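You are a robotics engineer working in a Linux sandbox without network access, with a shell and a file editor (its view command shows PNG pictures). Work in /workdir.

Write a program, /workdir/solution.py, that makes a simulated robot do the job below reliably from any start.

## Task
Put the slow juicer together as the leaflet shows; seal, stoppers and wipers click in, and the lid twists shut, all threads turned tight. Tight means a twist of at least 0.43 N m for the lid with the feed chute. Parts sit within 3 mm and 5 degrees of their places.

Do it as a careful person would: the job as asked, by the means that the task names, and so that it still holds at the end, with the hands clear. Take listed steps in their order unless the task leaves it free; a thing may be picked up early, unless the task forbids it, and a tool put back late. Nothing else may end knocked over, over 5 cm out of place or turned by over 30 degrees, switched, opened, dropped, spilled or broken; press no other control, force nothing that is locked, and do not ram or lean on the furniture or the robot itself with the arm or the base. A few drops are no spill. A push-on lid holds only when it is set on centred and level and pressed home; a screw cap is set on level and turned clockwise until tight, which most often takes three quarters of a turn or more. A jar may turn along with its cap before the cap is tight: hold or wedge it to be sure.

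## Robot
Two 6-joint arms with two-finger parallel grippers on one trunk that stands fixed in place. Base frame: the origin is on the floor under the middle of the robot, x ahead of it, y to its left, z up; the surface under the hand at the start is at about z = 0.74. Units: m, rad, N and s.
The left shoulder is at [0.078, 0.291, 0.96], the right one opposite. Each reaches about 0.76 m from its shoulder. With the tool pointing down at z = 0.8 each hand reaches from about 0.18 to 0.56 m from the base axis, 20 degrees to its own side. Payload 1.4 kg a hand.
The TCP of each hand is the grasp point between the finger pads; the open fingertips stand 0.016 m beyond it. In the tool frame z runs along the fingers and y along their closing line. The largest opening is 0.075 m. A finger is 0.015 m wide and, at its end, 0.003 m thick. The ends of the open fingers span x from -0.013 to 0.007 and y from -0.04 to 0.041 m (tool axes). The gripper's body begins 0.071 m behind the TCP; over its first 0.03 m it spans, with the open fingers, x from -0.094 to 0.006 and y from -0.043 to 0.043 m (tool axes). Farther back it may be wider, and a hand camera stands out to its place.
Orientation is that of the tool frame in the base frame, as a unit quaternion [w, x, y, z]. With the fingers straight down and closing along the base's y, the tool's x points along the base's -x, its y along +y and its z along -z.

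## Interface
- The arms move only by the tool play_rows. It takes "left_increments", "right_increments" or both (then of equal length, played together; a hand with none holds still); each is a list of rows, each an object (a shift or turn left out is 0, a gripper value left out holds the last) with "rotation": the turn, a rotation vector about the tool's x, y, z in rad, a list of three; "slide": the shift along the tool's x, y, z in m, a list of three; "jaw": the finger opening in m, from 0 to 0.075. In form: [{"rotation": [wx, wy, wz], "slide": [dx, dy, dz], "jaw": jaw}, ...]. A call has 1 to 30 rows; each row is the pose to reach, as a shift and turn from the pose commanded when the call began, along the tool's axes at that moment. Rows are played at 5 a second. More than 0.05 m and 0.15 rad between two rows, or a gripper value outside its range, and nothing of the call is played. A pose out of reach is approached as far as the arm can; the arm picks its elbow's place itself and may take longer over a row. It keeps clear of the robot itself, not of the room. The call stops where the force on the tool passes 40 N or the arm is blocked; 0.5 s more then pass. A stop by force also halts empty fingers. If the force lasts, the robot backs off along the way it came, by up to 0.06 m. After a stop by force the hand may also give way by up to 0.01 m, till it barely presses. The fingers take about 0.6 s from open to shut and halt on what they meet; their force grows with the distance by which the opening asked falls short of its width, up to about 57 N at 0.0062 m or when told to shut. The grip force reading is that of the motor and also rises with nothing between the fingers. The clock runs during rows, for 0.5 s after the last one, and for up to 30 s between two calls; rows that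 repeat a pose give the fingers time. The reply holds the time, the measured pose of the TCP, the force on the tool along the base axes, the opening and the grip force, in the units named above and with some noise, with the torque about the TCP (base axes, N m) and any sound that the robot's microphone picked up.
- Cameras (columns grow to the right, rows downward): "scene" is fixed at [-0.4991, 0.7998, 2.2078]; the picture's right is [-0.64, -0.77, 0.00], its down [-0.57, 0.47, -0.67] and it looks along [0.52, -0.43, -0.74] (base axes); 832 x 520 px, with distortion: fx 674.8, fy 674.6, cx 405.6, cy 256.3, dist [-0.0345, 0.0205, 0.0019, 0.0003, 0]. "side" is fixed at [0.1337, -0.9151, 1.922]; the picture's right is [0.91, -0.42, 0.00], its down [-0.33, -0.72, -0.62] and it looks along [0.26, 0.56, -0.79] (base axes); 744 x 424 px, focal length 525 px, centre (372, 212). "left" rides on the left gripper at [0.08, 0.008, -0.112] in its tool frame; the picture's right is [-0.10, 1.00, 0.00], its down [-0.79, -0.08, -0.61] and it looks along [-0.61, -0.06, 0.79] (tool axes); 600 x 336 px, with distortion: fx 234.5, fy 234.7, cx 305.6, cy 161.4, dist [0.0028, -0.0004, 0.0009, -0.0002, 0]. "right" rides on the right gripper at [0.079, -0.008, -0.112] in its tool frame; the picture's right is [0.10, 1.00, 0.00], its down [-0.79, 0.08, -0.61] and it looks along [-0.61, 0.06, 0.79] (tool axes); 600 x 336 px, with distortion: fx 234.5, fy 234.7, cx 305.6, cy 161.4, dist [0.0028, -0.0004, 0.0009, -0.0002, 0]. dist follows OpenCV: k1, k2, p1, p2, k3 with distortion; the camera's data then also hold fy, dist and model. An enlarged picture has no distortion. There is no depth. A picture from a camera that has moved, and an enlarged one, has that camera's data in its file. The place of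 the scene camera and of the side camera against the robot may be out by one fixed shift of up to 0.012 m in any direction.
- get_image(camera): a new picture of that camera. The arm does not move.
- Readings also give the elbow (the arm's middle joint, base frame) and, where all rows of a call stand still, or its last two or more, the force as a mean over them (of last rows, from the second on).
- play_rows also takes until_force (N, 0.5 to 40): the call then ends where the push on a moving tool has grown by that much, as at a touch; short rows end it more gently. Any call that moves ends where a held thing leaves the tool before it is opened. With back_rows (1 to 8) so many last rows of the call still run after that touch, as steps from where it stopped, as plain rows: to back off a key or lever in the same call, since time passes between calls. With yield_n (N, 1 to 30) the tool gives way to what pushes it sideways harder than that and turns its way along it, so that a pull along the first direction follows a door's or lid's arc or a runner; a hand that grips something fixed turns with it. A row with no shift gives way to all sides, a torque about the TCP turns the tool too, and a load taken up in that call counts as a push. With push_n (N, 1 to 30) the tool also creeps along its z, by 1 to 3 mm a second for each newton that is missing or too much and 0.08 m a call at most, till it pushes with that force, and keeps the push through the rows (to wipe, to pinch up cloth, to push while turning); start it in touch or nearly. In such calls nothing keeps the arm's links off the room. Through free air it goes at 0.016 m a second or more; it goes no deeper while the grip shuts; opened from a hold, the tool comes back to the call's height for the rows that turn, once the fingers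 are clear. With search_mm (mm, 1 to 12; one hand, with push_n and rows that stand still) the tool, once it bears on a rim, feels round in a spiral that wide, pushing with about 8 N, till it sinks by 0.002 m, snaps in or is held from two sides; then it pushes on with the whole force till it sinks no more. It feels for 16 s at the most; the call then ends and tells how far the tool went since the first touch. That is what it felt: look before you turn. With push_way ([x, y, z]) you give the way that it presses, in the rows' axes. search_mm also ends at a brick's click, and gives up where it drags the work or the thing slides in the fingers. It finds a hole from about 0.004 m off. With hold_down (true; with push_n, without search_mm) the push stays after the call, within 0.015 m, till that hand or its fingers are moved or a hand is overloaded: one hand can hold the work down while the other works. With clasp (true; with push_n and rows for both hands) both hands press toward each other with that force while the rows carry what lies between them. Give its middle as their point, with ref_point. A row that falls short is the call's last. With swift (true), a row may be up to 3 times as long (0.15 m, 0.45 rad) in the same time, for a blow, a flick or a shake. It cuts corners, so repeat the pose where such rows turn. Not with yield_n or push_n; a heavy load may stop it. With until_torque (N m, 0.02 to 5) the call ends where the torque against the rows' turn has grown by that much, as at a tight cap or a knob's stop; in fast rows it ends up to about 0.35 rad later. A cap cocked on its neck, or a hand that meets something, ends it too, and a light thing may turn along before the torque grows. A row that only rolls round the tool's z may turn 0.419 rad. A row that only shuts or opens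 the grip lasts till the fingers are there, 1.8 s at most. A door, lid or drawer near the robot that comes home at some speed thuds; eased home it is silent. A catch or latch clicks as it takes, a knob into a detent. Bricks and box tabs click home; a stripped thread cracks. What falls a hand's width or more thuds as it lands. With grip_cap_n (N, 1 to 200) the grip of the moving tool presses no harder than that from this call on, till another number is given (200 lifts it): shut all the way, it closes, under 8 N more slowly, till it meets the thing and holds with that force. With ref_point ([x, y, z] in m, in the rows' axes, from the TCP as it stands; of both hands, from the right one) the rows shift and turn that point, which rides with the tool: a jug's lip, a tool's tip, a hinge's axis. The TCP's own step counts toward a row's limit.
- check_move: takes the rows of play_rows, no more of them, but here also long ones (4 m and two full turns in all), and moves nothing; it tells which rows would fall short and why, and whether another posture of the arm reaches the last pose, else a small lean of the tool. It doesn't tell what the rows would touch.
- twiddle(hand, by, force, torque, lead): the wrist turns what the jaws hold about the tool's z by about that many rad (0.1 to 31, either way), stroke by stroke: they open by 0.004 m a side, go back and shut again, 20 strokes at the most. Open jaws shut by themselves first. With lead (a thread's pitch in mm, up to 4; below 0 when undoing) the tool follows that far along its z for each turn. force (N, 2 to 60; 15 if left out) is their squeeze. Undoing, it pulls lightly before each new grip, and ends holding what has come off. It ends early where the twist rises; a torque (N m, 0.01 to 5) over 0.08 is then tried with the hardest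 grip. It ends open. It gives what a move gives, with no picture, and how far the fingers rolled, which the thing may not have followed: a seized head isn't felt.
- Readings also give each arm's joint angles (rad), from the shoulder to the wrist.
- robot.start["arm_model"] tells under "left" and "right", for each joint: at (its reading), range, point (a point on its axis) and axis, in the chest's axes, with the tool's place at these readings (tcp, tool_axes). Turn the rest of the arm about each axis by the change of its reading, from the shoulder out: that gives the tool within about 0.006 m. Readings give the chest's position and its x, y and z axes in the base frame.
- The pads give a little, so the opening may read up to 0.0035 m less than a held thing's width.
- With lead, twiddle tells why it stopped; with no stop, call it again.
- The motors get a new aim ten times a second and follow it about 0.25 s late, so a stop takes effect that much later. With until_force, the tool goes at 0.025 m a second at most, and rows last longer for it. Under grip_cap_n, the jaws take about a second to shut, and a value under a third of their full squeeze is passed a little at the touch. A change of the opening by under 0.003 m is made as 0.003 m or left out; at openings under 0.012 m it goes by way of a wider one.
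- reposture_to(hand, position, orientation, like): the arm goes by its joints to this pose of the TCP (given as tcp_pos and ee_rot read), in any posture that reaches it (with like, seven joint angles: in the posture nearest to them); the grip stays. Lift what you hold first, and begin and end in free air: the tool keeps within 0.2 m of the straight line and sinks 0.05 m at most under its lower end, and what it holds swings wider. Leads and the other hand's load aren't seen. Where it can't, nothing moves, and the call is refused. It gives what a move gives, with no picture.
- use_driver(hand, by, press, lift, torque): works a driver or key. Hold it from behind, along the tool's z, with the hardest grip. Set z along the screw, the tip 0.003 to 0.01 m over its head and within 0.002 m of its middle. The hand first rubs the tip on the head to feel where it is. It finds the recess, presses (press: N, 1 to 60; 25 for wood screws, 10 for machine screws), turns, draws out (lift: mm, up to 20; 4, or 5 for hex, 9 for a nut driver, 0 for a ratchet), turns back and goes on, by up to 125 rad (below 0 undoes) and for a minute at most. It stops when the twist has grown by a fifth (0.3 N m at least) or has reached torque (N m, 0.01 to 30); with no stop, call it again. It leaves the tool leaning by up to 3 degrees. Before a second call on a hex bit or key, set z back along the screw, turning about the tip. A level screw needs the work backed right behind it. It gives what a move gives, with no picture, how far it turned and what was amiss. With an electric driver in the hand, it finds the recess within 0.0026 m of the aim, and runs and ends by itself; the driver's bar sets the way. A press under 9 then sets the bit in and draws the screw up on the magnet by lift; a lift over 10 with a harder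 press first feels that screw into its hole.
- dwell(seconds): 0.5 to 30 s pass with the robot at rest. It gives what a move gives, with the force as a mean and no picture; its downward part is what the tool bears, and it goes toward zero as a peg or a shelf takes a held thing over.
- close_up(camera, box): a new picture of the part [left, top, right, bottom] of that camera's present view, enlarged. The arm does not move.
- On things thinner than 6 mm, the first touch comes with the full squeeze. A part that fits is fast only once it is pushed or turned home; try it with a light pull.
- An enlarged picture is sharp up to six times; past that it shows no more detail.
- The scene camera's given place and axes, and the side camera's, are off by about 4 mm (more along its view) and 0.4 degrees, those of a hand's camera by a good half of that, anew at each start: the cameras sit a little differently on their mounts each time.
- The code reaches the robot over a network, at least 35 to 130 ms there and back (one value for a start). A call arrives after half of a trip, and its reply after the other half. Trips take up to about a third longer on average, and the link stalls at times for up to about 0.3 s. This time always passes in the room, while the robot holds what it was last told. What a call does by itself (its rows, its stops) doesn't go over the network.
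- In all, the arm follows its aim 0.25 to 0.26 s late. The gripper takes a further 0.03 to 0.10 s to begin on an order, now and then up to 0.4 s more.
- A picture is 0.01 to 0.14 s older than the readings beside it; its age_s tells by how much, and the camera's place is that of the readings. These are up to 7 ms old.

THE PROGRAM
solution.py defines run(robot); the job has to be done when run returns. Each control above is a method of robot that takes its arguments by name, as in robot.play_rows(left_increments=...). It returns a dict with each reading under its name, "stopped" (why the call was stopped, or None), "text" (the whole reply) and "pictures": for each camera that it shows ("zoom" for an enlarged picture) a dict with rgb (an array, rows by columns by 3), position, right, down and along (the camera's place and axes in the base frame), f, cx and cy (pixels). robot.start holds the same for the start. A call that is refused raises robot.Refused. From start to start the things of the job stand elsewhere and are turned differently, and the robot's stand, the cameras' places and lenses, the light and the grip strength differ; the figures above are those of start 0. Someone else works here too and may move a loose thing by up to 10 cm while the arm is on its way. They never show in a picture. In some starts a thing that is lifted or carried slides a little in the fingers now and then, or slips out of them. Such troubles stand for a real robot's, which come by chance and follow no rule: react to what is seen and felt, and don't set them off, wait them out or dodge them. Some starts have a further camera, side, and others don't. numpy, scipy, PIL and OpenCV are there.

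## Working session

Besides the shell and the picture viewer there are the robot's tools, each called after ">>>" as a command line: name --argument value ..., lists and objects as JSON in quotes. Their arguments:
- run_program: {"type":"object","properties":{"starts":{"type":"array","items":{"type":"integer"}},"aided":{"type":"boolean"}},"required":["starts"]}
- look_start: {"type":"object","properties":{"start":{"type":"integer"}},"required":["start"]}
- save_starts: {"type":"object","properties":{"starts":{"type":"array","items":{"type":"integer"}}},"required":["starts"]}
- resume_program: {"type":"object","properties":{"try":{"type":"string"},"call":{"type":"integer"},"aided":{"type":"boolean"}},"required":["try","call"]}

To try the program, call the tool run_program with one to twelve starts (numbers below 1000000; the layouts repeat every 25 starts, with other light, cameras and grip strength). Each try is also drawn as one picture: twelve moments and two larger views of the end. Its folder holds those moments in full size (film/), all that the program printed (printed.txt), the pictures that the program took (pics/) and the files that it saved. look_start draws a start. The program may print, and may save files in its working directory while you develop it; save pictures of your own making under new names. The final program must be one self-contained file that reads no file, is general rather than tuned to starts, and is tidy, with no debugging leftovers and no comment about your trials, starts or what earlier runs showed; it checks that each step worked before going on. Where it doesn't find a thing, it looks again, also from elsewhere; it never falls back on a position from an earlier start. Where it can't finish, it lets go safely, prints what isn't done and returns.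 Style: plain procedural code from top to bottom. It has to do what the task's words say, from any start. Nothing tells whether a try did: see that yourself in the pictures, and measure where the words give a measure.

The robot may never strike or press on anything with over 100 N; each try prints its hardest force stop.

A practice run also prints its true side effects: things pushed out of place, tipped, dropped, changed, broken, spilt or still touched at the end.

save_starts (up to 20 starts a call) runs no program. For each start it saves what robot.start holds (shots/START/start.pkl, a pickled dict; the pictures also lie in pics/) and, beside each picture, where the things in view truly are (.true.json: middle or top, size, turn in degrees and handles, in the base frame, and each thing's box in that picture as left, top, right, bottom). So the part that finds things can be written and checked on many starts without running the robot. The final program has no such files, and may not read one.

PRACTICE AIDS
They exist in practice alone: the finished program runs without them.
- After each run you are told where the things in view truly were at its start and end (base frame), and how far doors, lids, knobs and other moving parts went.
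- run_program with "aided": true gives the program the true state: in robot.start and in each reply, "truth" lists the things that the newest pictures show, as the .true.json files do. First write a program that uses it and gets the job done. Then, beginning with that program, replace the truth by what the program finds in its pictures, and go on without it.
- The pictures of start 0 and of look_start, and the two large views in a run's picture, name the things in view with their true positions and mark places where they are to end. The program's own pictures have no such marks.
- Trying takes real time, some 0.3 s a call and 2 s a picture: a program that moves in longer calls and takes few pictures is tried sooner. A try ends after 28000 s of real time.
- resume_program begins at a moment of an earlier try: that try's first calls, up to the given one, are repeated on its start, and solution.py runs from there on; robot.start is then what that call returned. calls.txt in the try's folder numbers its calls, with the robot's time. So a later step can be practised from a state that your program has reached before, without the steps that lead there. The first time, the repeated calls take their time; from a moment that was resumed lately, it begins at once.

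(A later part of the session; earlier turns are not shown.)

```bash
cd /workdir && cat src/50_look.py src/55_find.py src/60_hold.py
```

```text
# ---------------------------------------------------------------- looking

PLAIN = {}    # camera -> its unenlarged picture's size, focal length and centre
MOUNT = {}    # hand -> its camera's place as the robot gives it


def begin(robot):
    """Set up what is known of the robot and its cameras."""
    LINE.update(robot=robot, reply=robot.start)
    for hand in HANDS:
        arm, read = hand + ' arm', read_pose(robot.start, hand)
        PARENT.update({hand: arm, hand + ' camera': hand})
        PLACE[hand], TRIM[hand], LOAD[hand] = np.eye(4), np.zeros(6), 0.0
        track(hand, joints(hand, read))
        causes = np.diag([0.4 * DEG] * 3 + [2.2 * DEG] * 3 + [3.5 * MM] * 3 + [0.7 * DEG] * 2)
        causes[6, 1:4] = 4.6 * MM / DEG * np.diag(causes)[1:4]
        DOUBT[np.ix_(SLOT[arm], SLOT[arm])] = causes @ causes.T
        MOUNT[hand] = PLACE[hand + ' camera'] = inverse(read) @ camera_pose(robot.start['pictures'][hand])
        loosen(hand + ' camera', 2.3, 0.22)
    for hand in HANDS:
        renew_aim(hand)
    for name, picture in robot.start['pictures'].items():
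        camera = name + ' camera' * (name in HANDS)
        if name not in HANDS:
            assume(camera, camera_pose(picture), 9, 0.45)
        PLAIN[camera] = dict(blank_shot(picture, camera), name=name)


def fixed_cameras():
    return [camera for camera in PLAIN if camera not in PARENT]


def enlarge(camera, box):
    picture = LINE['robot'].close_up(camera=PLAIN[camera]['name'], box=[float(edge) for edge in box])['pictures']['zoom']
    if camera in PARENT:
        hand = PARENT[camera]
        track(hand, joints(hand, camera_pose(picture) @ inverse(MOUNT[hand])))
    return make_shot(picture, camera)


def shoot(camera, points, margin):
    """An enlarged picture of some points and a margin round them, if the camera has them in view."""
    plain = PLAIN[camera]
    pixels, depth = project(plain, points)
    inside = (depth > 0.03) & (np.abs(pixels - plain['size'] / 2) < plain['size'] / 2).all(1)
    if inside.mean() < 0.3:
        return None
    pad = margin * plain['f'] / np.median(depth[inside])
    low, high = pixels[inside].min(0) - pad, pixels[inside].max(0) + pad
    size = plain['size'] * np.clip(((high - low) / plain['size']).max(), 1 / 6, 1)
    corner = np.clip((low + high - size) / 2, 0, plain['size'] - size)
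    return enlarge(camera, [*corner, *(corner + size)])


def unsure(name, base=None):
    """The largest standard deviation of a thing's place, as seen from another."""
    return np.sqrt(np.linalg.eigvalsh(doubt_of(name, base, np.eye(3)))[-1])


def shoot_at(camera, name, points=None):
    points = apply(where(name), PARTS[name]['skin']) if points is None else points
    return shoot(camera, points, 5 * MM + 2.5 * unsure(name, camera))


def squashed(name):
    return name == 'sieve' and PARENT.get(name) in HANDS


def measure(views, least=0.3):
    """Fit the views, leave out those that don't bear their part out, and take over the rest.

    Gives the best support of each part, and None for a part that no picture could show.
    """
    seen = dict.fromkeys(name for _, name in views)
    views = [(shot, name) for shot, name in views
             if shot and not squashed(name) and len(edge_points(shot, name)[0]) >= 12]
    while views:
        result = fit(views)
        good = result['support'] >= min(least, result['support'].max() + (result['support'].max() < least))
        for (_, name), support, kept in zip(views, result['support'], good):
            if not kept or good.all():
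                seen[name] = max(seen[name] or 0, support)
        if good.all():
            accept(*result['equations'])
            break
        views = list(itertools.compress(views, good))
    return seen


def look(names, cameras, points=None):
    """Measure parts: each in pictures of its own, or all in pictures of the given points."""
    views = []
    for camera in cameras:
        shot = None if points is None else shoot_at(camera, names[0], points)
        views += [(shoot_at(camera, name) if points is None else shot, name) for name in names]
    return measure(views)


def see_fingers(hand):
    """Find how the camera sits on the hand from a picture of the open fingers."""
    camera = hand + ' camera'
    measure([(shoot(camera, apply(where(hand), OPEN_HAND['creases'][:, :3]), 8 * MM), hand)])


def view_poses(hand, target, distances):
    """Poses of a hand that put the target in its camera's view above the fingers, and the directions to the camera."""
    mount = PLACE[hand + ' camera']
    axes = np.meshgrid(np.arange(0, 360, 15), np.arange(-10, 61, 14), (-25, 0, 25), (16, 28), distances)
    azimuth, tilt, aside, up, distance = (axis.ravel() for axis in axes)
    rotations = Rotation.from_euler('yz', np.c_[-tilt, azimuth], degrees=True).as_matrix() * [-1, 1, -1]
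    rays = unit(np.c_[-np.tan(up * DEG), np.tan(aside * DEG), np.ones(len(up))])
    tools = np.tile(np.eye(4), (len(up), 1, 1))
    tools[:, :3, :3] = rotations
    tools[:, :3, 3] = target - np.einsum('nij,nj->ni', rotations, mount[:3, 3] + rays * distance[:, None])
    return tools, -np.einsum('nij,nj->ni', rotations, rays)


def aim_camera(hand, points, unlike=None, busy=(), distances=(0.26, 0.32), skip=()):
    """Bring a hand's camera to a free place from which it sees the points, best across a given direction.

    Busy are readings that the other arm is about to have; skip are parts that don't count as hiding.
    """
    mount, worker = PLACE[hand + ' camera'], other(hand)
    tools, ways = view_poses(hand, points.mean(0), distances)
    q, lenses = angles_for(hand, tools), (tools @ mount)[:, :3, 3]
    costs = effort(hand, tools[:, None]) + 0.15 * norm(q - ANGLES[hand]) + 3 * (ways[:, 2] - 0.7) ** 2
    costs += 20 * np.maximum(0.15 - lenses[:, 0], 0) + 10 * np.maximum(0.05 - SIDE[hand] * tools[:, 1, 3], 0)
    if unlike is not None:
        costs += 2 * (ways @ unlike) ** 2
    things, busy = obstacles(), [*busy, WANT[worker]]
    screens = [(part, inverse(m)) for part, m in obstacles(skip) + whole_arm(worker, busy[0])]
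    offers = []
    for k in np.argsort(costs)[:300]:
        if np.isinf(costs[k]) or len(offers) > 5 and costs[k] > sorted(offers)[5][0]:
            break
        if apart(hand, [q[k]], busy) > 0.055 and clearance([tools[k]], WIDEST, things) >= FAR:
            hidden = np.max([hides(part, apply(back, points), apply(back, lenses[k])) * 0.6 ** part['clear']
                             for part, back in screens], 0)
            offers.append((costs[k] + 4 * hidden.mean(), k))
    for _, k in sorted(offers)[:6]:
        if travel(hand, tools[k], needed=False):
            return True
    return False

# ---------------------------------------------------------------- finding the parts

TOUR = [(0.30, 0.14, 1.05, -30, 20), (0.38, 0.17, 1.03, 25, 18), (0.48, 0.40, 1.02, 0, 30),
        (0.37, 0.49, 1.0, -35, 22), (0.27, 0.40, 1.07, 0, 22), (0.27, 0.36, 1.0, 0, 0)]

PATCH = 0.1
# name -> red less green and yellow less blue, in percent of the brightness, and the brightness against a mat's
TINTS = {name: np.array(tint) for names, tint in (
    (MATS, (0, 1, 0)), (['base'], (31, 17, -80)), (['brush'], (-20, -11, -35)), (['cup', 'funnel'], (0, 0, -110)),
    (['beaker'], (-2, -1, -9)), (['sieve', 'juice stopper'], (-19, 17, -40)), (['drum', 'lid'], (1, 2, -29)),
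    (['seal'], (21, 24, -33)), (['pulp stopper'], (4, 26, -15)), (['frame', 'pusher'], (-1, -2, -35)),
    (['wiper 1', 'wiper 2'], (-7, -14, -52)), (['strainer'], (0, 2, -84)), (['auger'], (10, 12, -92))) for name in names}


def painted(name):
    """Some points on the part of a thing's surface that has its colour."""
    points = PARTS[name]['skin']
    low, high = {'base': (0.03, 0.13), 'sieve': (0.022, 1), 'brush': (0, 0.088)}.get(name, (-1, 1))
    return DICE.permutation(points[(points[:, 2] > low) & (points[:, 2] < high)])[:30]


PAINTED = {name: painted(name) for name in PARTS}


def rests(name):
    """The ways in which a part can rest on the table, the usual one first: for each, its turns about the upright."""
    if name in MATS:
        return [[turn(angle * DEG * Z) for angle in range(-16, 17, 4)]]
    if name == 'base':
        return [[turn(angle * DEG * Z) for angle in range(0, 360, 6)]]
    if name == 'brush':
        tilts = [turn(90 * DEG * Y) @ turn(roll * DEG * Z) for roll in (180, 90, -90, 0)]
    else:
        tilts = [turn(tilt * Y) for tilt in ((0, np.pi / 2) if 'wiper' in name else rest_tilts(name))]
    period = 360 if name == 'auger' else LOOKS.get(name, 1)
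    return [[turn(angle * DEG * Z) @ tilt for angle in range(0, period if abs(tilt[2, 2]) > 0.99 else 360, 15)]
            for tilt in tilts]


def table_shots(camera):
    """Enlarged pictures of the whole table from a fixed camera."""
    patch = np.array(list(itertools.product((-0.17, 0.17), (-0.23, 0.23), (0, 0.06))))
    return [shoot(camera, patch + [x, y, TABLE], 0.02) for x in (0.35, 0.65) for y in (-0.43, 0, 0.43)]


def tour(hand):
    """Pictures of the hand's side of the table from several places, each of which is remembered."""
    shots, camera = [], hand + ' camera'
    width, height = PLAIN[camera]['size'] / 2
    for view, stop in zip(VIEWS[hand], TOUR):
        goal = hovering(hand, *stop)
        if clearance([goal], WIDEST, obstacles()) >= FAR and travel(hand, goal, needed=False):
            call('dwell', seconds=0.5)
            shots += [dict(enlarge(camera, [left, 0, left + width, height]), camera=view) for left in (0, width / 2, width)]
            PARENT[view], PLACE[view] = camera, np.eye(4)
            forget(view)
            attach(view, None)
    return shots


def likeness(shot, name):
    """How much each pixel of the picture, at a third of its size, has the colour of a part."""
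    if name not in shot['fields']:
        rgb = cv2.resize(shot['rgb'], None, fx=1 / 3, fy=1 / 3, interpolation=cv2.INTER_AREA).astype(np.float32) + 5
        (red, green, blue), total = rgb.transpose(2, 0, 1), rgb.sum(2)
        tint = 100 * np.dstack([(red - green) / total, ((red + green) / 2 - blue) / total,
                                np.log(total / np.percentile(total, 75))])
        vivid = norm(TINTS[name][:2])
        miss = (tint - TINTS[name]) / [3 + 0.25 * vivid, 3 + 0.25 * vivid, 22 + vivid]
        shot['fields'][name] = np.float32(np.exp(-0.5 * norm(miss) ** 2) + 0.001)
    return shot['fields'][name]


def project_moved(shot, points, shifts):
    """The columns and rows of some points under each of many shifts."""
    camera = where(shot['camera'])
    x, y, z = (np.add.outer(np.float32(a), np.float32(b))
               for a, b in zip((shifts @ camera[:3, :3]).T, apply(inverse(camera), points).T))
    zoom = float(shot['f']) / np.maximum(z, 1e-3)
    return x * zoom + float(shot['centre'][0]), y * zoom + float(shot['centre'][1])


def tinted(shots, name, shifts):
    """For each shift of a part: how much of it has its colour in the pictures, and how many of them show it."""
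    colour, weight = 0, 0
    for shot in shots:
        columns, rows = project_moved(shot, apply(where(name), PAINTED[name]), shifts)
        found = cv2.remap(likeness(shot, name), (columns - 1) / 3, (rows - 1) / 3, cv2.INTER_NEAREST)
        colour, weight = colour + found.mean(1), weight + (found > 0).mean(1)
    return colour / (weight + 0.3), weight


def best_shots(points, shots, count):
    """The pictures that show some points best, one at most from each place."""
    offers = {}
    for shot in shots:
        pixels, depth = project(shot, points)
        inside = (depth > 0.05) & (np.abs(pixels - shot['size'] / 2) < shot['size'] / 2).all(1)
        if inside.mean() > 0.3:
            share = (~behind_robot(shot, points[inside])).sum() / len(points)
            worth = share * min(shot['f'] / depth[inside].mean(), 1500) ** 0.25
            if share > 0.3 and worth > offers.get(shot['camera'], [0])[0]:
                offers[shot['camera']] = worth, shot
    return [shot for _, shot in sorted(offers.values(), key=lambda offer: -offer[0])[:count]]


def square(half, step):
    side = np.arange(-round(half / step), round(half / step) + 1) * step
    return np.array([(x, y, 0) for x in side for y in side])


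def patches_of(shots):
    """The middles of squares that cover the table, each with the pictures that show it best."""
    spots = [np.array([x, y, TABLE]) for x in np.arange(0.22, 0.85, PATCH) for y in np.arange(-0.65, 0.7, PATCH)]
    patches = [(spot, best_shots(spot + 0.03 * Z + square(PATCH / 2, PATCH / 4), shots, 5)) for spot in spots]
    return [patch for patch in patches if patch[1]]


def vacant(name, points):
    """Which of the points on the table have room for a part, as far as the other parts go."""
    if name in MATS:
        return points[:, 1] * SIDE[name.split()[0]] > 0
    room = np.ones(len(points), bool)
    for part, m in obstacles([name, *MATS]):
        centre, half = apply(m, part['middle']), part['box'][1][:2].min() + PARTS[name]['box'][1].min()
        room &= (norm((points - centre)[:, :2]) > max(0.7 * half, 0.014)) | (centre[2] > MAT + 0.1)
    return room


def sweep(name, rotation, spot, half, shots):
    """Move a part, so turned, over a square of the table: the best score of its edges and colour, and its pose there."""
    step = np.clip(PARTS[name]['radius'] / 14, 3 * MM, 7 * MM)
    shifts = square(half, step)
    if name in SEATS:
        shifts[:, 2] = floor_under(spot + shifts) - floor_under(spot)
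    put(name, resting(name, rotation, spot))
    edges = 0
    for shot in shots:
        points, _, normals = edge_points(shot, name, rough=True)
        at = project_moved(shot, apply(where(name), points), shifts)
        scores = agreement(shot, *at, normals, max(1, round(0.6 * step * scale_at(shot, name))))
        edges += (scores + cv2.dilate(scores.reshape(round(len(scores) ** 0.5), -1), None).ravel()) / 2
    colour, weight = tinted(shots, name, shifts)
    scores = edges / (weight + 1) * (0.25 + colour) * vacant(name, spot + shifts)
    return scores.max(), resting(name, rotation, spot + shifts[np.argmax(scores)])


def guesses_for(name, rotations, patches, shots):
    """The few poses among these turns that suit the pictures best: each with its score and the pictures that show it."""
    colours = []
    for spot, chosen in patches:
        put(name, resting(name, rotations[0], spot))
        shifts = square(PATCH / 2, 8 * MM)
        colours.append((tinted(chosen, name, shifts)[0] * vacant(name, spot + shifts)).max())
    rough = [max((sweep(name, rotation, spot, PATCH / 2, chosen) for rotation in rotations[::3 if len(rotations) > 9 else 1]), key=first)
             for (spot, chosen), colour in zip(patches, colours) if colour > 0.4 * max(colours)]
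    guesses = []
    for score, m in sorted(rough, key=first, reverse=True)[:4]:
        chosen = best_shots(apply(m, PAINTED[name]), shots, 8)
        if chosen and score > 0.6 * max(map(first, rough)):
            fine = [sweep(name, rotation, apply(m, pivot(name)), 0.015, chosen) for rotation in rotations]
            guesses += [(*guess, chosen) for k, guess in enumerate(fine)
                        if guess[0] >= max(fine[k - 1][0], fine[(k + 1) % len(fine)][0])]
    return sorted(guesses, key=first, reverse=True)


def slant_doubt(name, m):
    """How far, in degrees, a part at pose m may lean because its foot is on a mat's edge."""
    points = apply(m, PARTS[name]['skin'])
    foot = points[points[:, 2] < points[:, 2].min() + 3 * MM]
    on_edge = name in SEATS and np.ptp([floor_under(foot, margin) for margin in (-8 * MM, 8 * MM)]) > 0
    return 0.7 + on_edge * 0.6 * np.arctan2(MAT - TABLE, norm(np.ptp(foot, axis=0)) / 1.4) / DEG


def locate(name, patches, shots):
    """Seek a part all over the table. Tells whether it was found."""
    offers = [(0.0,)]
    PARENT.pop(name, None)
    for rank, rotations in enumerate(rests(name)):
        guesses = guesses_for(name, rotations, patches, shots)
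        for score, m, chosen in [guess for guess in guesses[:4] + guesses[:1] if guess[0] > 0.75 * guesses[0][0]]:
            slant = slant_doubt(name, m) + 3 * (m[2, 2] < 0.9)
            prior = m, (4, 4, 3) if name in SEATS else (12, 12, 8), (slant, slant, 6)
            assume(name, *prior)
            result = fit([(chosen[k], name) for k in DICE.permutation(len(chosen))])
            support = np.average(result['support'], weights=result['count'] + 1)
            print('   guess', name, rank, round(score, 3), round(support, 2), middle(name), result['support'])
            offers.append((support + score, prior, result))
        if max(map(first, offers)) > (0.85 if name in LIE_DOWN else 0.5):
            break
    merit, *best = max(offers, key=first)
    print('located', name, round(merit, 2))
    if merit < 0.42:
        PLACE.pop(name, None)
        return False
    assume(name, *best[0])
    accept(*best[1]['equations'])
    return True


ORDER_OF_SEARCH = ('sieve', 'cup', 'strainer', 'funnel', 'auger', 'seal', 'juice stopper', 'pulp stopper',
                   'wiper 1', 'wiper 2', 'brush', 'frame', 'pusher', 'beaker', 'drum', 'lid')


def find_all(shots):
    if 'base' not in PLACE:
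        chosen = [shot for shot in shots if shot['camera'] in (*fixed_cameras(), VIEWS['left'][0])]
        locate('base', patches_of(chosen), chosen)
    for camera in dict.fromkeys(shot['camera'] for shot in shots):
        measure([(shot, 'base') for shot in shots if shot['camera'] == camera])
    patches = patches_of(shots)
    for name in MATS + ORDER_OF_SEARCH:
        if name not in PLACE:
            locate(name, patches, shots)

# ---------------------------------------------------------------- taking hold

SQUEEZE = {'seal': 6, 'juice stopper': 15, 'pulp stopper': 15}
WEIGHTS = {"drum": 2.5, "lid": 1.5, "cup": 1.0, "beaker": 1.0, "auger": 1.0}


def eyes(hand):
    return [hand + ' camera']


def near(name, point, radius):
    points = apply(where(name), PARTS[name]['skin'])
    return points[norm(points - point) < radius]


def off_target(hand, goal, point=None):
    """How far a point that rides with the hand is from where it would be with the hand at goal."""
    point = where(hand)[:3, 3] if point is None else point
    return apply(goal @ inverse(where(hand)), point) - point


def backed_off(tool, height):
    return shifted(tool, height * way_out(tool))


def reach_for(name, grips, opening):
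    """Bring fingers round a part; grips give each hand's pose in the part's frame."""
    def goals(height):
        return {hand: backed_off(where(name) @ grip, height) for hand, grip in grips.items()}

    def inspect():
        return measure([(shoot_at(hand + ' camera', name, near(name, m[:3, 3], 0.125)), name)
                        for hand, m in goals(0).items()])[name] or 0

    def miss(height):
        return max(norm(off_target(hand, m)) for hand, m in goals(height).items())

    before = middle(name)
    for hand, m in goals(0.05).items():
        travel(hand, shifted(m, 0.3 * (len(grips) - 1) * (m[:3, 3] - before) * [1, 1, 0]))
    set_jaws(dict.fromkeys(grips, opening))
    if inspect() < 0.3 or norm(middle(name) - before) > 0.015:
        raise Setback(f'the {name} is not where it was')
    for _ in range(3):
        settle(goals(0.026))
        inspect()
        print('above',miss(0.026)/MM)
        if miss(0.026) < 2 * MM:
            break
    for _ in range(3):
        settle(goals(0), 0.007)
        print('at',miss(0)/MM)
        if miss(0) < 1.5 * MM:
            break


def withdraw(hands, height=0.045):
    follow({hand: straight(hand, backed_off(tool_at(hand, WANT[hand]), height), 0.009) for hand in hands}, tremble=0.7)


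def missing(support):
    return support is not None and support < 0.25


def pick(hand, name, grip, width):
    """Take a part up, and see how it sits in the fingers."""
    reach_for(name, {hand: grip}, width + 2 * SPARE)
    set_jaws({hand: 0.0}, grip_cap_n=SQUEEZE.get(name, 200))
    print('width', width / MM, OPENING[hand] / MM, LINE['reply'][hand + '_gripper_force'])
    if not max(width - 6 * MM, 0.5 * MM) < OPENING[hand] < width + 3 * MM:
        raise Setback(f'the fingers did not get hold of the {name}')
    attach(name, hand)
    loosen(name, (0.8, 2, 0.8), 2.5, where(hand))
    LOAD[hand] = WEIGHTS.get(name, 0.3)
    loosen(hand, 0.3 * LOAD[hand], 0.1 * LOAD[hand])
    glide({hand: shifted(tool_at(hand, WANT[hand]), 0.045 * Z)}, 0.008, tremble=0.5)
    if missing(look([name], eyes(hand))[name]):
        raise Setback(f'the {name} did not come up with the hand')


def let_go(hand, spare=3 * MM):
    """Open the fingers a little, and leave the part."""
    name = held_by(hand)
    attach(name, None)
    LOAD[hand] = 0.0
    follow({hand: [WANT[hand]] * 4}, jaws={hand: OPENING[hand] + 2 * spare})
    withdraw([hand])


def set_down(hand, name, m):
    """Put a part down at a free place, and see how it has come to rest."""
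    travel(hand, shifted(m, 0.04 * Z) @ inverse(PLACE[name]))
    loosen(name, 0.5, 1)
    if missing(look([name], eyes(hand))[name]):
        raise Setback(f'the {name} has left the hand')
    settle({hand: shifted(m, 4 * MM * Z) @ inverse(PLACE[name])})
    glide({hand: shifted(m, -1.5 * MM * Z) @ inverse(PLACE[name])}, 0.0015, tremble=0.5)
    let_go(hand, SPARE)
    assume(name, m, (3, 3, 1), (5, 5, 10))
    look([name], eyes(hand))
```

```bash
cd /workdir && cat src/65_base.py src/70_seat.py src/75_press.py src/80_twist.py; cat dev/m4.py dev/m6.py
```

```text
# ---------------------------------------------------------------- step 1: the base

BASE_LIFT = 0.016


def base_course():
    """Poses of the base, clear of the parts, from where it stands to the front of the gap between the mats."""
    left, right = (apply(where(hand + ' mat'), [-0.15, -0.155 * SIDE[hand], 0]) for hand in HANDS)
    ideal = np.array([max(left[0], 0.3), (left[1] + right[1]) / 2 + 0.006, -np.pi / 2])
    step = np.array([0.01, 0.01, 10 * DEG])
    cells = np.moveaxis(np.mgrid[-2:36, -16:17, -27:28], 0, -1) * step
    edge = [(0.155, y) for y in np.arange(-0.4, 0.4, 0.01)]
    for part, m in obstacles(['base', *MATS]):
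        points = apply(m, part['skin'])[:, :2]
        edge += list(thin_out(points[ConvexHull(points).vertices], 0.008))
    gaps = np.zeros(cells.shape[:3])
    for k in range(cells.shape[2]):
        local = (np.array(edge) - (ideal + cells[:, :, k])[..., None, :2]) @ turn((ideal + cells[0, 0, k])[2] * Z)[:2, :2]
        gaps[:, :, k] = norm(np.maximum(np.abs(local) - PARTS['base']['box'][1][:2], 0)).min(-1)
    m = where('base')
    start = np.r_[m[:2, 3] - ideal[:2], wrap(heading(m[:3, 0]) - ideal[2])]
    toll = 1 + (0.02 / np.maximum(gaps, MM)) ** 2 + (np.maximum(cells[..., 0] + ideal[0] - 0.42, 0) / 0.07) ** 2
    on_mat = np.maximum(np.abs(cells[..., 1]) - (left[1] - right[1] - 0.354) / 2, 0)
    cost = np.abs(cells) @ [20, 10, 5] + 30 * on_mat + 100 * np.maximum(0.025 - gaps, 0) + 100 * (gaps < 5 * MM)
    moves = np.array([move for move in itertools.product((-1, 0, 1), repeat=3) if any(move)])
    choice = np.full(cost.shape, -1)
    for _ in range(60):
        padded = np.pad(cost, 1, constant_values=np.inf)
        for k, (a, b, c) in enumerate(moves + 1):
            offer = padded[a:, b:, c:][tuple(map(slice, cost.shape))] + toll * norm(moves[k] * [0.01, 0.01, 0.02])
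            choice[offer < cost] = k
            cost = np.minimum(cost, offer)
    cell = np.array(np.unravel_index(np.argmin(norm((cells - start) / step)), cost.shape))
    course = [start, start]
    while choice[tuple(cell)] >= 0:
        cell = cell + moves[choice[tuple(cell)]]
        course.append(cells[tuple(cell)])
    course = np.array(course + [cells[tuple(cell)]] * 2) + ideal
    return np.array([standing([x, y, TABLE], yaw) for x, y, yaw in (course[:-1] + course[1:]) / 2])


def base_grips(course):
    """Grips on opposite points of the rim that follow the course farthest, and how many of its poses that is."""
    grips, things, half = GRIPS['base'], obstacles(), len(HEADINGS) // 2
    tools = dict(zip(HANDS, (grips['tool'], np.roll(grips['tool'], -half, 1))))
    costs = {hand: np.maximum.accumulate(effort(hand, along(course @ tools[hand][:, :, None], Z, [0, 0.06])), -1)
             + 1.5 * grips['tilt'][:, None, None] ** 2 for hand in HANDS}
    left, right = (np.array([apply(m, HAND_BALLS[:, :3]) for m in tools[hand][:, 0]]) for hand in HANDS)
    gaps = (norm(left[:, None, :, None] - right[:, None]) - HAND_BALLS[:, 3:] - HAND_BALLS[:, 3]).min((2, 3))
    closeness = np.where(gaps > 0.03, 90 * np.maximum(0.045 - gaps, 0), np.inf)[:, :, None, None]
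    progress = 0.7 * np.arange(len(course)) + 4 * (np.arange(len(course)) >= len(course) - 2)
    total = costs['left'][:, None] + costs['right'] + closeness - progress
    for _ in range(300):
        i, j, k, last = np.unravel_index(np.argmin(total), total.shape)
        if np.isinf(total[i, j, k, last]):
            break
        chosen = {'left': tools['left'][i, k], 'right': tools['right'][j, k]}
        if clearance([where('base') @ chosen['left']], 0.015, things) < 0.5 * MM:
            total[i, :, k] = np.inf
        elif clearance([where('base') @ chosen['right']], 0.015, things) < 0.5 * MM:
            total[:, j, k] = np.inf
        elif allowed({hand: [aim_for(hand, angles_for(hand, m @ shifted(grip, -0.1 * grip[:3, 3] * [1, 1, 0])), -load)
                             for m in course[[0, last // 2, last]] for load in (0, 15)] for hand, grip in chosen.items()}):
            print('grips',gaps[i,j],grips['tilt'][[i,j]]/DEG)
            return chosen, last + 1
        else:
            total[max(i - 4, 0):i + 5, max(j - 4, 0):j + 5, k, max(last - 2, 0):] = np.inf
    raise Setback('the two hands find no hold on the base')


def carry_base(course):
    """Lift the base a little with both hands, lead it along the course, and set it down."""
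    grips = {hand: inverse(where('base')) @ where(hand) for hand in HANDS}

    def lead(poses, height, **options):
        ways = {hand: list(angles_for(hand, pose(None, height * Z) @ np.array(poses) @ grips[hand])) for hand in HANDS}
        if not follow(ways, **options):
            raise Setback('the hands were stopped with the base')

    def heights(m):
        return np.array([(where(hand) - m @ grips[hand])[2, 3] for hand in HANDS])

    def bear(m):
        for _ in range(6):
            lead([m], BASE_LIFT, calm=True)
            short = BASE_LIFT - heights(m)
            print('bear',short/MM,LOAD)
            if np.abs(short).max() < 4 * MM:
                return
            for hand, lack in zip(HANDS, short):
                LOAD[hand] = min(LOAD[hand] + 250 * lack, 22)

    start = where('base')
    course = [shifted(m, (start[2, 3] - TABLE) * Z) for m in course]
    for hand in HANDS:
        LOAD[hand] = 12.5
    bear(start)
    fine = [between(a, b, share) for a, b in zip([start] + course, course) for share in (0.5, 1)]
    for first in range(0, len(fine), 12):
        lead(fine[first:first + 12], BASE_LIFT, tremble=0.7)
        print('carry',heights(fine[first:first + 12][-1])/MM,[off_target(h,shifted(fine[first:first + 12][-1],BASE_LIFT*Z)@grips[h])/MM for h in HANDS])
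    lead([shifted(course[-1], height * Z) for height in np.linspace(BASE_LIFT, -0.008, 8)], 0, tremble=0.7)
    for share in (0.5, 0):
        for hand in HANDS:
            LOAD[hand] *= share
        lead(course[-1:], 0)
    put('base', between(*(where(hand) @ inverse(grips[hand]) for hand in HANDS), 0.5))
    loosen('base', (3, 3, 2), (1, 1, 2))


def place_base():
    set_jaws(dict.fromkeys(HANDS, 0.015))
    for _ in range(6):
        course = base_course()
        if len(course) < 6:
            return
        grips, count = base_grips(course)
        print('stroke',count,len(course),course[count-1][:2,3],heading(course[count-1][:3,0])/DEG)
        reach_for('base', grips, 0.015)
        set_jaws(dict.fromkeys(HANDS, 0.0), grip_cap_n=200)
        carry_base(course[:count])
        set_jaws(dict.fromkeys(HANDS, 0.015))
        withdraw(HANDS)
        look(['base'], fixed_cameras() + eyes('left') + eyes('right'))

# ---------------------------------------------------------------- setting a part in its place

RISE = {'seal': 1.5, 'juice stopper': 1.5, 'pulp stopper': 1.5, 'wiper 1': 1.5, 'wiper 2': 1.5, 'lid': 4}


def on_seat(name):
    return inverse(seat_of(name)) @ where(name)


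def height_of(name):
    """How far the highest point of a part's foot is above its seat."""
    points = PARTS[name]['skin']
    return apply(on_seat(name), points[points[:, 2] < 0.5 * MM])[:, 2].max()


def over_seat(name, yaw, height, aside=0.0):
    """The pose of the hand that holds a part at some height above its seat."""
    return shifted(seat_of(name) @ standing(height * Z, yaw), aside) @ inverse(PLACE[name])


def watch(hand, name, tools):
    """Bring a hand's camera to where it sees a seat from another side than the working hand at these poses."""
    worker = other(hand)
    top, gate, _ = way_in(name)
    points = apply(seat_of(name), np.vstack([thin_out(PARTS[name]['skin'], 0.015) + height * Z for height in (gate, top)]))
    ray = unit(apply(tools[0], PLACE[worker + ' camera'][:3, 3]) - points.mean(0))
    if not aim_camera(hand, points, ray, [angles_for(worker, tool) for tool in tools]):
        go_home(hand)


def look_in(name, cameras):
    """Measure a part together with what it goes on."""
    parent = SEATS[name][0]
    mouth = apply(seat_of(name), way_in(name)[1] * Z)
    points = np.vstack([apply(where(name), PARTS[name]['skin']), near(parent, mouth, 0.04), mouth])
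    return look([name, parent], cameras, points)[name]


def peck(hand, name, yaw, start, end, aside):
    """Come down from one height to another with a light push, shaking so that an edge can slip in."""
    count = int((start - end) / (4 * MM)) + 2
    heights = np.r_[start, start, np.linspace(start, end, count), [end] * 5]
    way = angles_for(hand, np.array([over_seat(name, yaw, height, aside) for height in heights]))
    if not follow({hand: list(way)}, tremble=0.7, down=[0] * (count + 2) + [0.7, 1.4, 2]):
        raise Setback(f'the {name} met something')
    print('  peck', (aside / MM)[:2], 'h', round(height_of(name) / MM, 1), 'off', on_seat(name)[:2, 3] / MM, 'rot', turn_of(on_seat(name) @ standing(None, -yaw)) / DEG)
    return height_of(name)


def insert(hand, name, yaw):
    top, gate, low = way_in(name)
    cameras = eyes(hand) + eyes(other(hand))
    travel(hand, over_seat(name, yaw, top + 0.012))
    watch(other(hand), name, [over_seat(name, yaw, height) for height in (gate, low, top + 0.03)])
    loosen(name, 0.5, 1)
    if missing(look_in(name, cameras + fixed_cameras())):
        raise Setback(f'the {name} has left the hand')
    drift = np.zeros(3)
    for k in range(30):
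        if k % 5 == 0:
            for _ in range(2):
                settle({hand: over_seat(name, yaw, gate + 3 * MM)})
                loosen(name, 0.15, 0.3)
                look_in(name, cameras)
                print('  gate h', round(height_of(name) / MM, 1), 'off', on_seat(name)[:2, 3] / MM, 'rot', turn_of(on_seat(name) @ standing(None, -yaw)) / DEG, 'sd', unsure(name, SEATS[name][0]) / MM)
                if norm(on_seat(name)[:2, 3]) < 1.2 * MM:
                    break
        spot = 0.35 * MM * np.sqrt(max(k - 1, 0)) * flat(2.4 * k)
        aside = spot - drift
        height = peck(hand, name, yaw, gate + 3 * MM, gate - MM, aside)
        drift = drift + 0.5 * ((where(name) - seat_of(name))[:3, 3] - spot) * [1, 1, 0]
        if low + 1.5 * MM <= height < gate - 2 * MM:
            height = peck(hand, name, yaw, height, low, aside)
            gate = min(gate, height + MM)
        if height < low + 1.5 * MM:
            return
    raise Setback(f'the {name} does not go in')


def seated(name, rise=0.0):
    """Whether a part is seen to be in its seat, or by no more than rise above it."""
    m = on_seat(name)
    return norm(m[:2, 3]) < 3.5 * MM and -3.5 * MM < m[2, 3] < 3 * MM + rise and m[2, 2] > np.cos(4.5 * DEG)


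def take_as_seated(name, rise=0.0):
    attach(name, SEATS[name][0])
    assume(name, seat_of(name) @ standing(rise * Z, heading(on_seat(name)[:3, 0])), 0.4, (0.4, 0.4, 1.5))


def fit_part(name):
    for _ in range(4):
        move = next_move(name)
        hand, grip, goal = move['hand'], move['grip'], move['goal']
        print('PART', name, hand, 'seat', move['seat'], 'tilts', np.array([angle_between(-Z, (m @ grip)[:3, 2]) // DEG for m in (where(name), goal)]), goal[:3, 3], goal[:3, 2])
        if move['seat']:
            break
        pick(hand, name, grip, move['width'])
        set_down(hand, name, goal)
        go_home(hand)
    else:
        raise Setback(f'the {name} does not come to lie well')
    yaw = heading((inverse(seat_of(name)) @ goal)[:3, 0])
    pick(hand, name, grip, move['width'])
    insert(hand, name, yaw)
    let_go(hand)
    rise = RISE.get(name, 0) * MM
    put(name, shifted(where(name), -max(on_seat(name)[2, 3] - rise, 0) * Z))
    attach(name, SEATS[name][0])
    loosen(name, (1, 1, 2), 1.5)
    support = look_in(name, eyes(hand) + eyes(other(hand)))
    print('SET', name, on_seat(name)[:3, 3] / MM, turn_of(on_seat(name) @ standing(None, -yaw)) / DEG, support, seated(name, rise))
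    if seated(name, rise) and name not in RISE:
        take_as_seated(name)
    go_home(hand, other(hand))

# ---------------------------------------------------------------- clicking parts home

HARDEST = 32


def choose_touch(name, hands):
    """The best way to press on a part with the fingertips: cost, hand, and its pose in the part's frame."""
    touches, things = TOUCHES[name], obstacles([name])
    tools = where(name) @ touches['tool']
    offers = []
    for hand in hands:
        costs = effort(hand, along(tools, Z, [-0.005, 0.04])) + 4 * (touches['tilt'][:, None] - 5 * DEG) ** 2
        costs = np.where(touches['valid'], costs + 0.1 * angles_for(hand, tools)[..., 5] ** 2, np.inf)
        offers += [(cost, hand, index) for index, cost in np.ndenumerate(costs) if cost < np.inf]
    for cost, hand, index in sorted(offers):
        home = shifted(tools[index], -on_seat(name)[2, 3] * Z)
        if (slack(aim_for(hand, angles_for(hand, home), HARDEST)) > 0.03
                and clearance(along(home, Z, [0, 0.02]), touches['width'][0], things).min() > MM):
            return hand, touches['tool'][index]
    raise Setback(f'no hand can press on the {name}')


def press(jobs):
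    """Press parts home with the fingertips; jobs give each hand's part and its pose in that part's frame."""
    def goals(height):
        return {hand: shifted(where(name) @ touch, height * Z) for hand, (name, touch) in jobs.items()}

    def push(low, high, rest):
        forces = np.r_[np.linspace(low, high, int(abs(high - low) / 2.5) + 2), [high] * rest]
        if not follow({hand: [q] * len(forces) for hand, q in spots.items()}, down=forces):
            raise Setback('the press was stopped')
        print('  push', high, {h: (off_target(h, m) / MM, LINE['reply'][h + '_ft_force']) for h, m in goals(0).items()})

    set_jaws({hand: TOUCHES[name]['width'][0] for hand, (name, _) in jobs.items()}, grip_cap_n=200)
    for hand, goal in goals(0.03).items():
        travel(hand, goal)
    for _ in range(4):
        settle(goals(5 * MM))
        for hand, (name, _) in jobs.items():
            look_in(name, eyes(hand) + eyes(other(hand)) * (len(jobs) == 1))
        if max(norm(off_target(hand, m)[:2]) for hand, m in goals(0).items()) < 1.8 * MM:
            break
    glide(goals(0), 0.002, tremble=0.7)
    spots = {hand: WANT[hand] for hand in jobs}
    push(0, 3, 1)
    last = 3
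    first = len(HEARD)
    for force in (8, 12, 16, 20, 24, 28, HARDEST):
        push(last, force, 2)
        last = force
        if ''.join(HEARD[first:]).count('snap') >= len(jobs):
            break
    push(last, 3, 1)
    withdraw(list(jobs), 0.03)
    for hand, (name, _) in jobs.items():
        loosen(name, (0.7, 0.7, 3), 1.5)
        look_in(name, eyes('left') + eyes('right'))
        print('PRESSED', name, on_seat(name)[:3, 3] / MM, turn_of(on_seat(name)) / DEG)
        if seated(name):
            take_as_seated(name)
    go_home(*sorted(HANDS, key=lambda hand: hand not in jobs))


def click(names):
    hands = [HANDS] if len(names) == 1 else [[hand] for hand in HANDS]
    names = sorted(names, key=lambda name: -middle(name)[1])
    jobs = {}
    for name, choice in zip(names, hands):
        hand, touch = choose_touch(name, choice)
        jobs[hand] = name, touch
    print('CLICK', {h: (n, (where(n) @ t)[:3, 2]) for h, (n, t) in jobs.items()})
    if len(jobs) == 1:
        watch(other(hand), name, [shifted(where(name) @ touch, height * Z) for height in (0, 0.04, -0.06)])
    press(jobs)

# ---------------------------------------------------------------- twisting the lid shut

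TWIST = 0.75
STEP = 5 * DEG


def best_stroke():
    """The grip on the lid's chute that can turn it farthest: the hand, its pose in the lid's frame, and the angle."""
    grips, things, m = GRIPS['lid'], obstacles(['lid']), where('lid')
    costs = grip_costs('lid', m, 0.01)
    runs = np.stack([np.roll(costs, k, -1) for k in range(13)], -1)
    scores = np.maximum.accumulate(runs, -1) - 0.2 * np.arange(13)
    for hand, kind, k, count in zip(*np.unravel_index(np.argsort(scores, None)[:200], scores.shape)):
        tools = m @ grips['tool'][kind, k - np.arange(count + 1)]
        if (count > 1 and np.abs(np.diff(angles_for(HANDS[hand], tools), axis=0)).max() < 0.5
                and clearance(tools, WIDEST, things).min() > 5 * MM):
            return HANDS[hand], grips['tool'][kind, k], count * 10 * DEG
    raise Setback('no hand can turn the lid')


def stroke(hand, span):
    """Turn the held lid clockwise by span, in steps too small to strain it. Tells whether it has become tight."""
    start, axis = where(hand), where('lid')[:3, 3]

    def lead(ahead, twist):
        """Aim ahead of where the lid stands; gives how far it followed."""
        before = -turn_of(where(hand) @ inverse(start))[2]
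        goal = shifted(turned(start, -(before + ahead) * Z, axis), (where(hand) - start)[2, 3] * Z)
        if not follow({hand: [angles_for(hand, goal)] * 2}, tremble=0.7, down=[4], twist=twist):
            raise Setback('the hand was stopped at the lid')
        w = np.linalg.solve(jacobian(hand, ANGLES[hand]).T, STIFFNESS * (AIM[hand] - TRIM[hand] - ANGLES[hand]))
        print('  turn', round(-turn_of(where(hand) @ inverse(start))[2] / DEG, 1), 'z', round((where(hand) - start)[2, 3] / MM, 1), 'w', w[[0, 1, 2, 5]], 'M', LINE['reply'][hand + '_moment'][2], twist)
        return -turn_of(where(hand) @ inverse(start))[2] - before

    done, stalls = lead(0, 0), 0
    while done < span - STEP and stalls < 4:
        gain = lead(0, TWIST) if stalls else lead(STEP, 0)
        done += gain
        stalls = stalls + 1 if gain < (0.6 if stalls else 1.5) * DEG else int(stalls > 0 and gain < 2 * DEG)
    lead(0, 0)
    return stalls == 4


def twist_lid():
    hand, grip, span = best_stroke()
    print('STROKE', hand, span / DEG, (where('lid') @ grip)[:3, 2])
    reach_for('lid', {hand: grip}, 0.065)
    for _ in range(12):
        set_jaws({hand: 0.0}, grip_cap_n=200)
        print('width', OPENING[hand] / MM)
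        tight = stroke(hand, span)
        set_jaws({hand: WIDEST})
        loosen('lid', (0.3, 0.3, 1), 0.5)
        look_in('lid', eyes(hand) + fixed_cameras())
        print('LID', tight, on_seat('lid')[:3, 3] / MM, turn_of(on_seat('lid')) / DEG)
        if tight:
            break
        turned_by = -turn_of(where(hand) @ inverse(where('lid') @ grip))[2]
        follow({hand: [angles_for(hand, turned(where('lid') @ grip, -angle * Z, where('lid')[:3, 3]))
                       for angle in np.linspace(turned_by, 0, int(turned_by / 0.07) + 2)]}, tremble=0.5)
        settle({hand: where('lid') @ grip})
    withdraw([hand], 0.05)
    go_home(hand)
ORDER=['brush','cup','beaker','sieve','drum','seal','C:seal','juice stopper','pulp stopper','C:juice stopper,pulp stopper','frame','wiper 1','C:wiper 1','wiper 2','C:wiper 2','strainer','auger','lid','T','funnel','pusher']
@guard
def run(robot):
    if robot.start['t']>0: tag=restore(robot); dev_reseat()
    else:
        begin(robot); truth_init(); dev_survey(); checkpoint('survey'); tag='survey'
    if tag=='juice stopper' and START==1: dev_lying('pulp stopper','left')
    if tag=='survey': place_base(); checkpoint('base'); tag='base'
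    for name in ORDER[ORDER.index(tag)+1 if tag in ORDER else 0:]:
        twist_lid() if name=='T' else click(name[2:].split(',')) if name[:2]=='C:' else fit_part(name)
        checkpoint(name)
        if name==UNTIL and not globals().get('MOCK'): break
UNTIL='pusher'
def save_shots(shots,f):
    def solid(p): return [k for k,v in dict(TRUNK=TRUNK,PALM=PALM,LENS=LENS,LINK=LINK,KNUCKLE=KNUCKLE,F1=FINGERS[1],F2=FINGERS[-1]).items() if v is p][0]
    pickle.dump([dict(camera=s['camera'],f=s['f'],centre=s['centre'],tag=s.get('tag'),robot=[(solid(p),m,g) for p,m,g in s['robot']],jpg=cv2.imencode('.jpg',s['rgb'][...,::-1],[1,98,cv2.IMWRITE_JPEG_SAMPLING_FACTOR,cv2.IMWRITE_JPEG_SAMPLING_FACTOR_444])[1]) for s in shots if s],open(f,'wb'))
@guard
def run(robot):
    begin(robot)
    for h in HANDS: see_fingers(h)
    shots=[dict(s,tag='start') for c in fixed_cameras() for s in table_shots(c) if s]
    for h in HANDS: travel(h,resting_pose(h,0.35))
    shots+=[dict(s,tag='parked') for c in fixed_cameras() for s in table_shots(c) if s]
    for h in HANDS:
        shots+=tour(h); go_home(h)
    os.makedirs('/workdir/tours',exist_ok=True)
    save_shots(shots,f'/workdir/tours/{START}_shots.pkl'); dump('tour',f'/workdir/tours/{START}_state.pkl')
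    print(len(shots),fixed_cameras())
```

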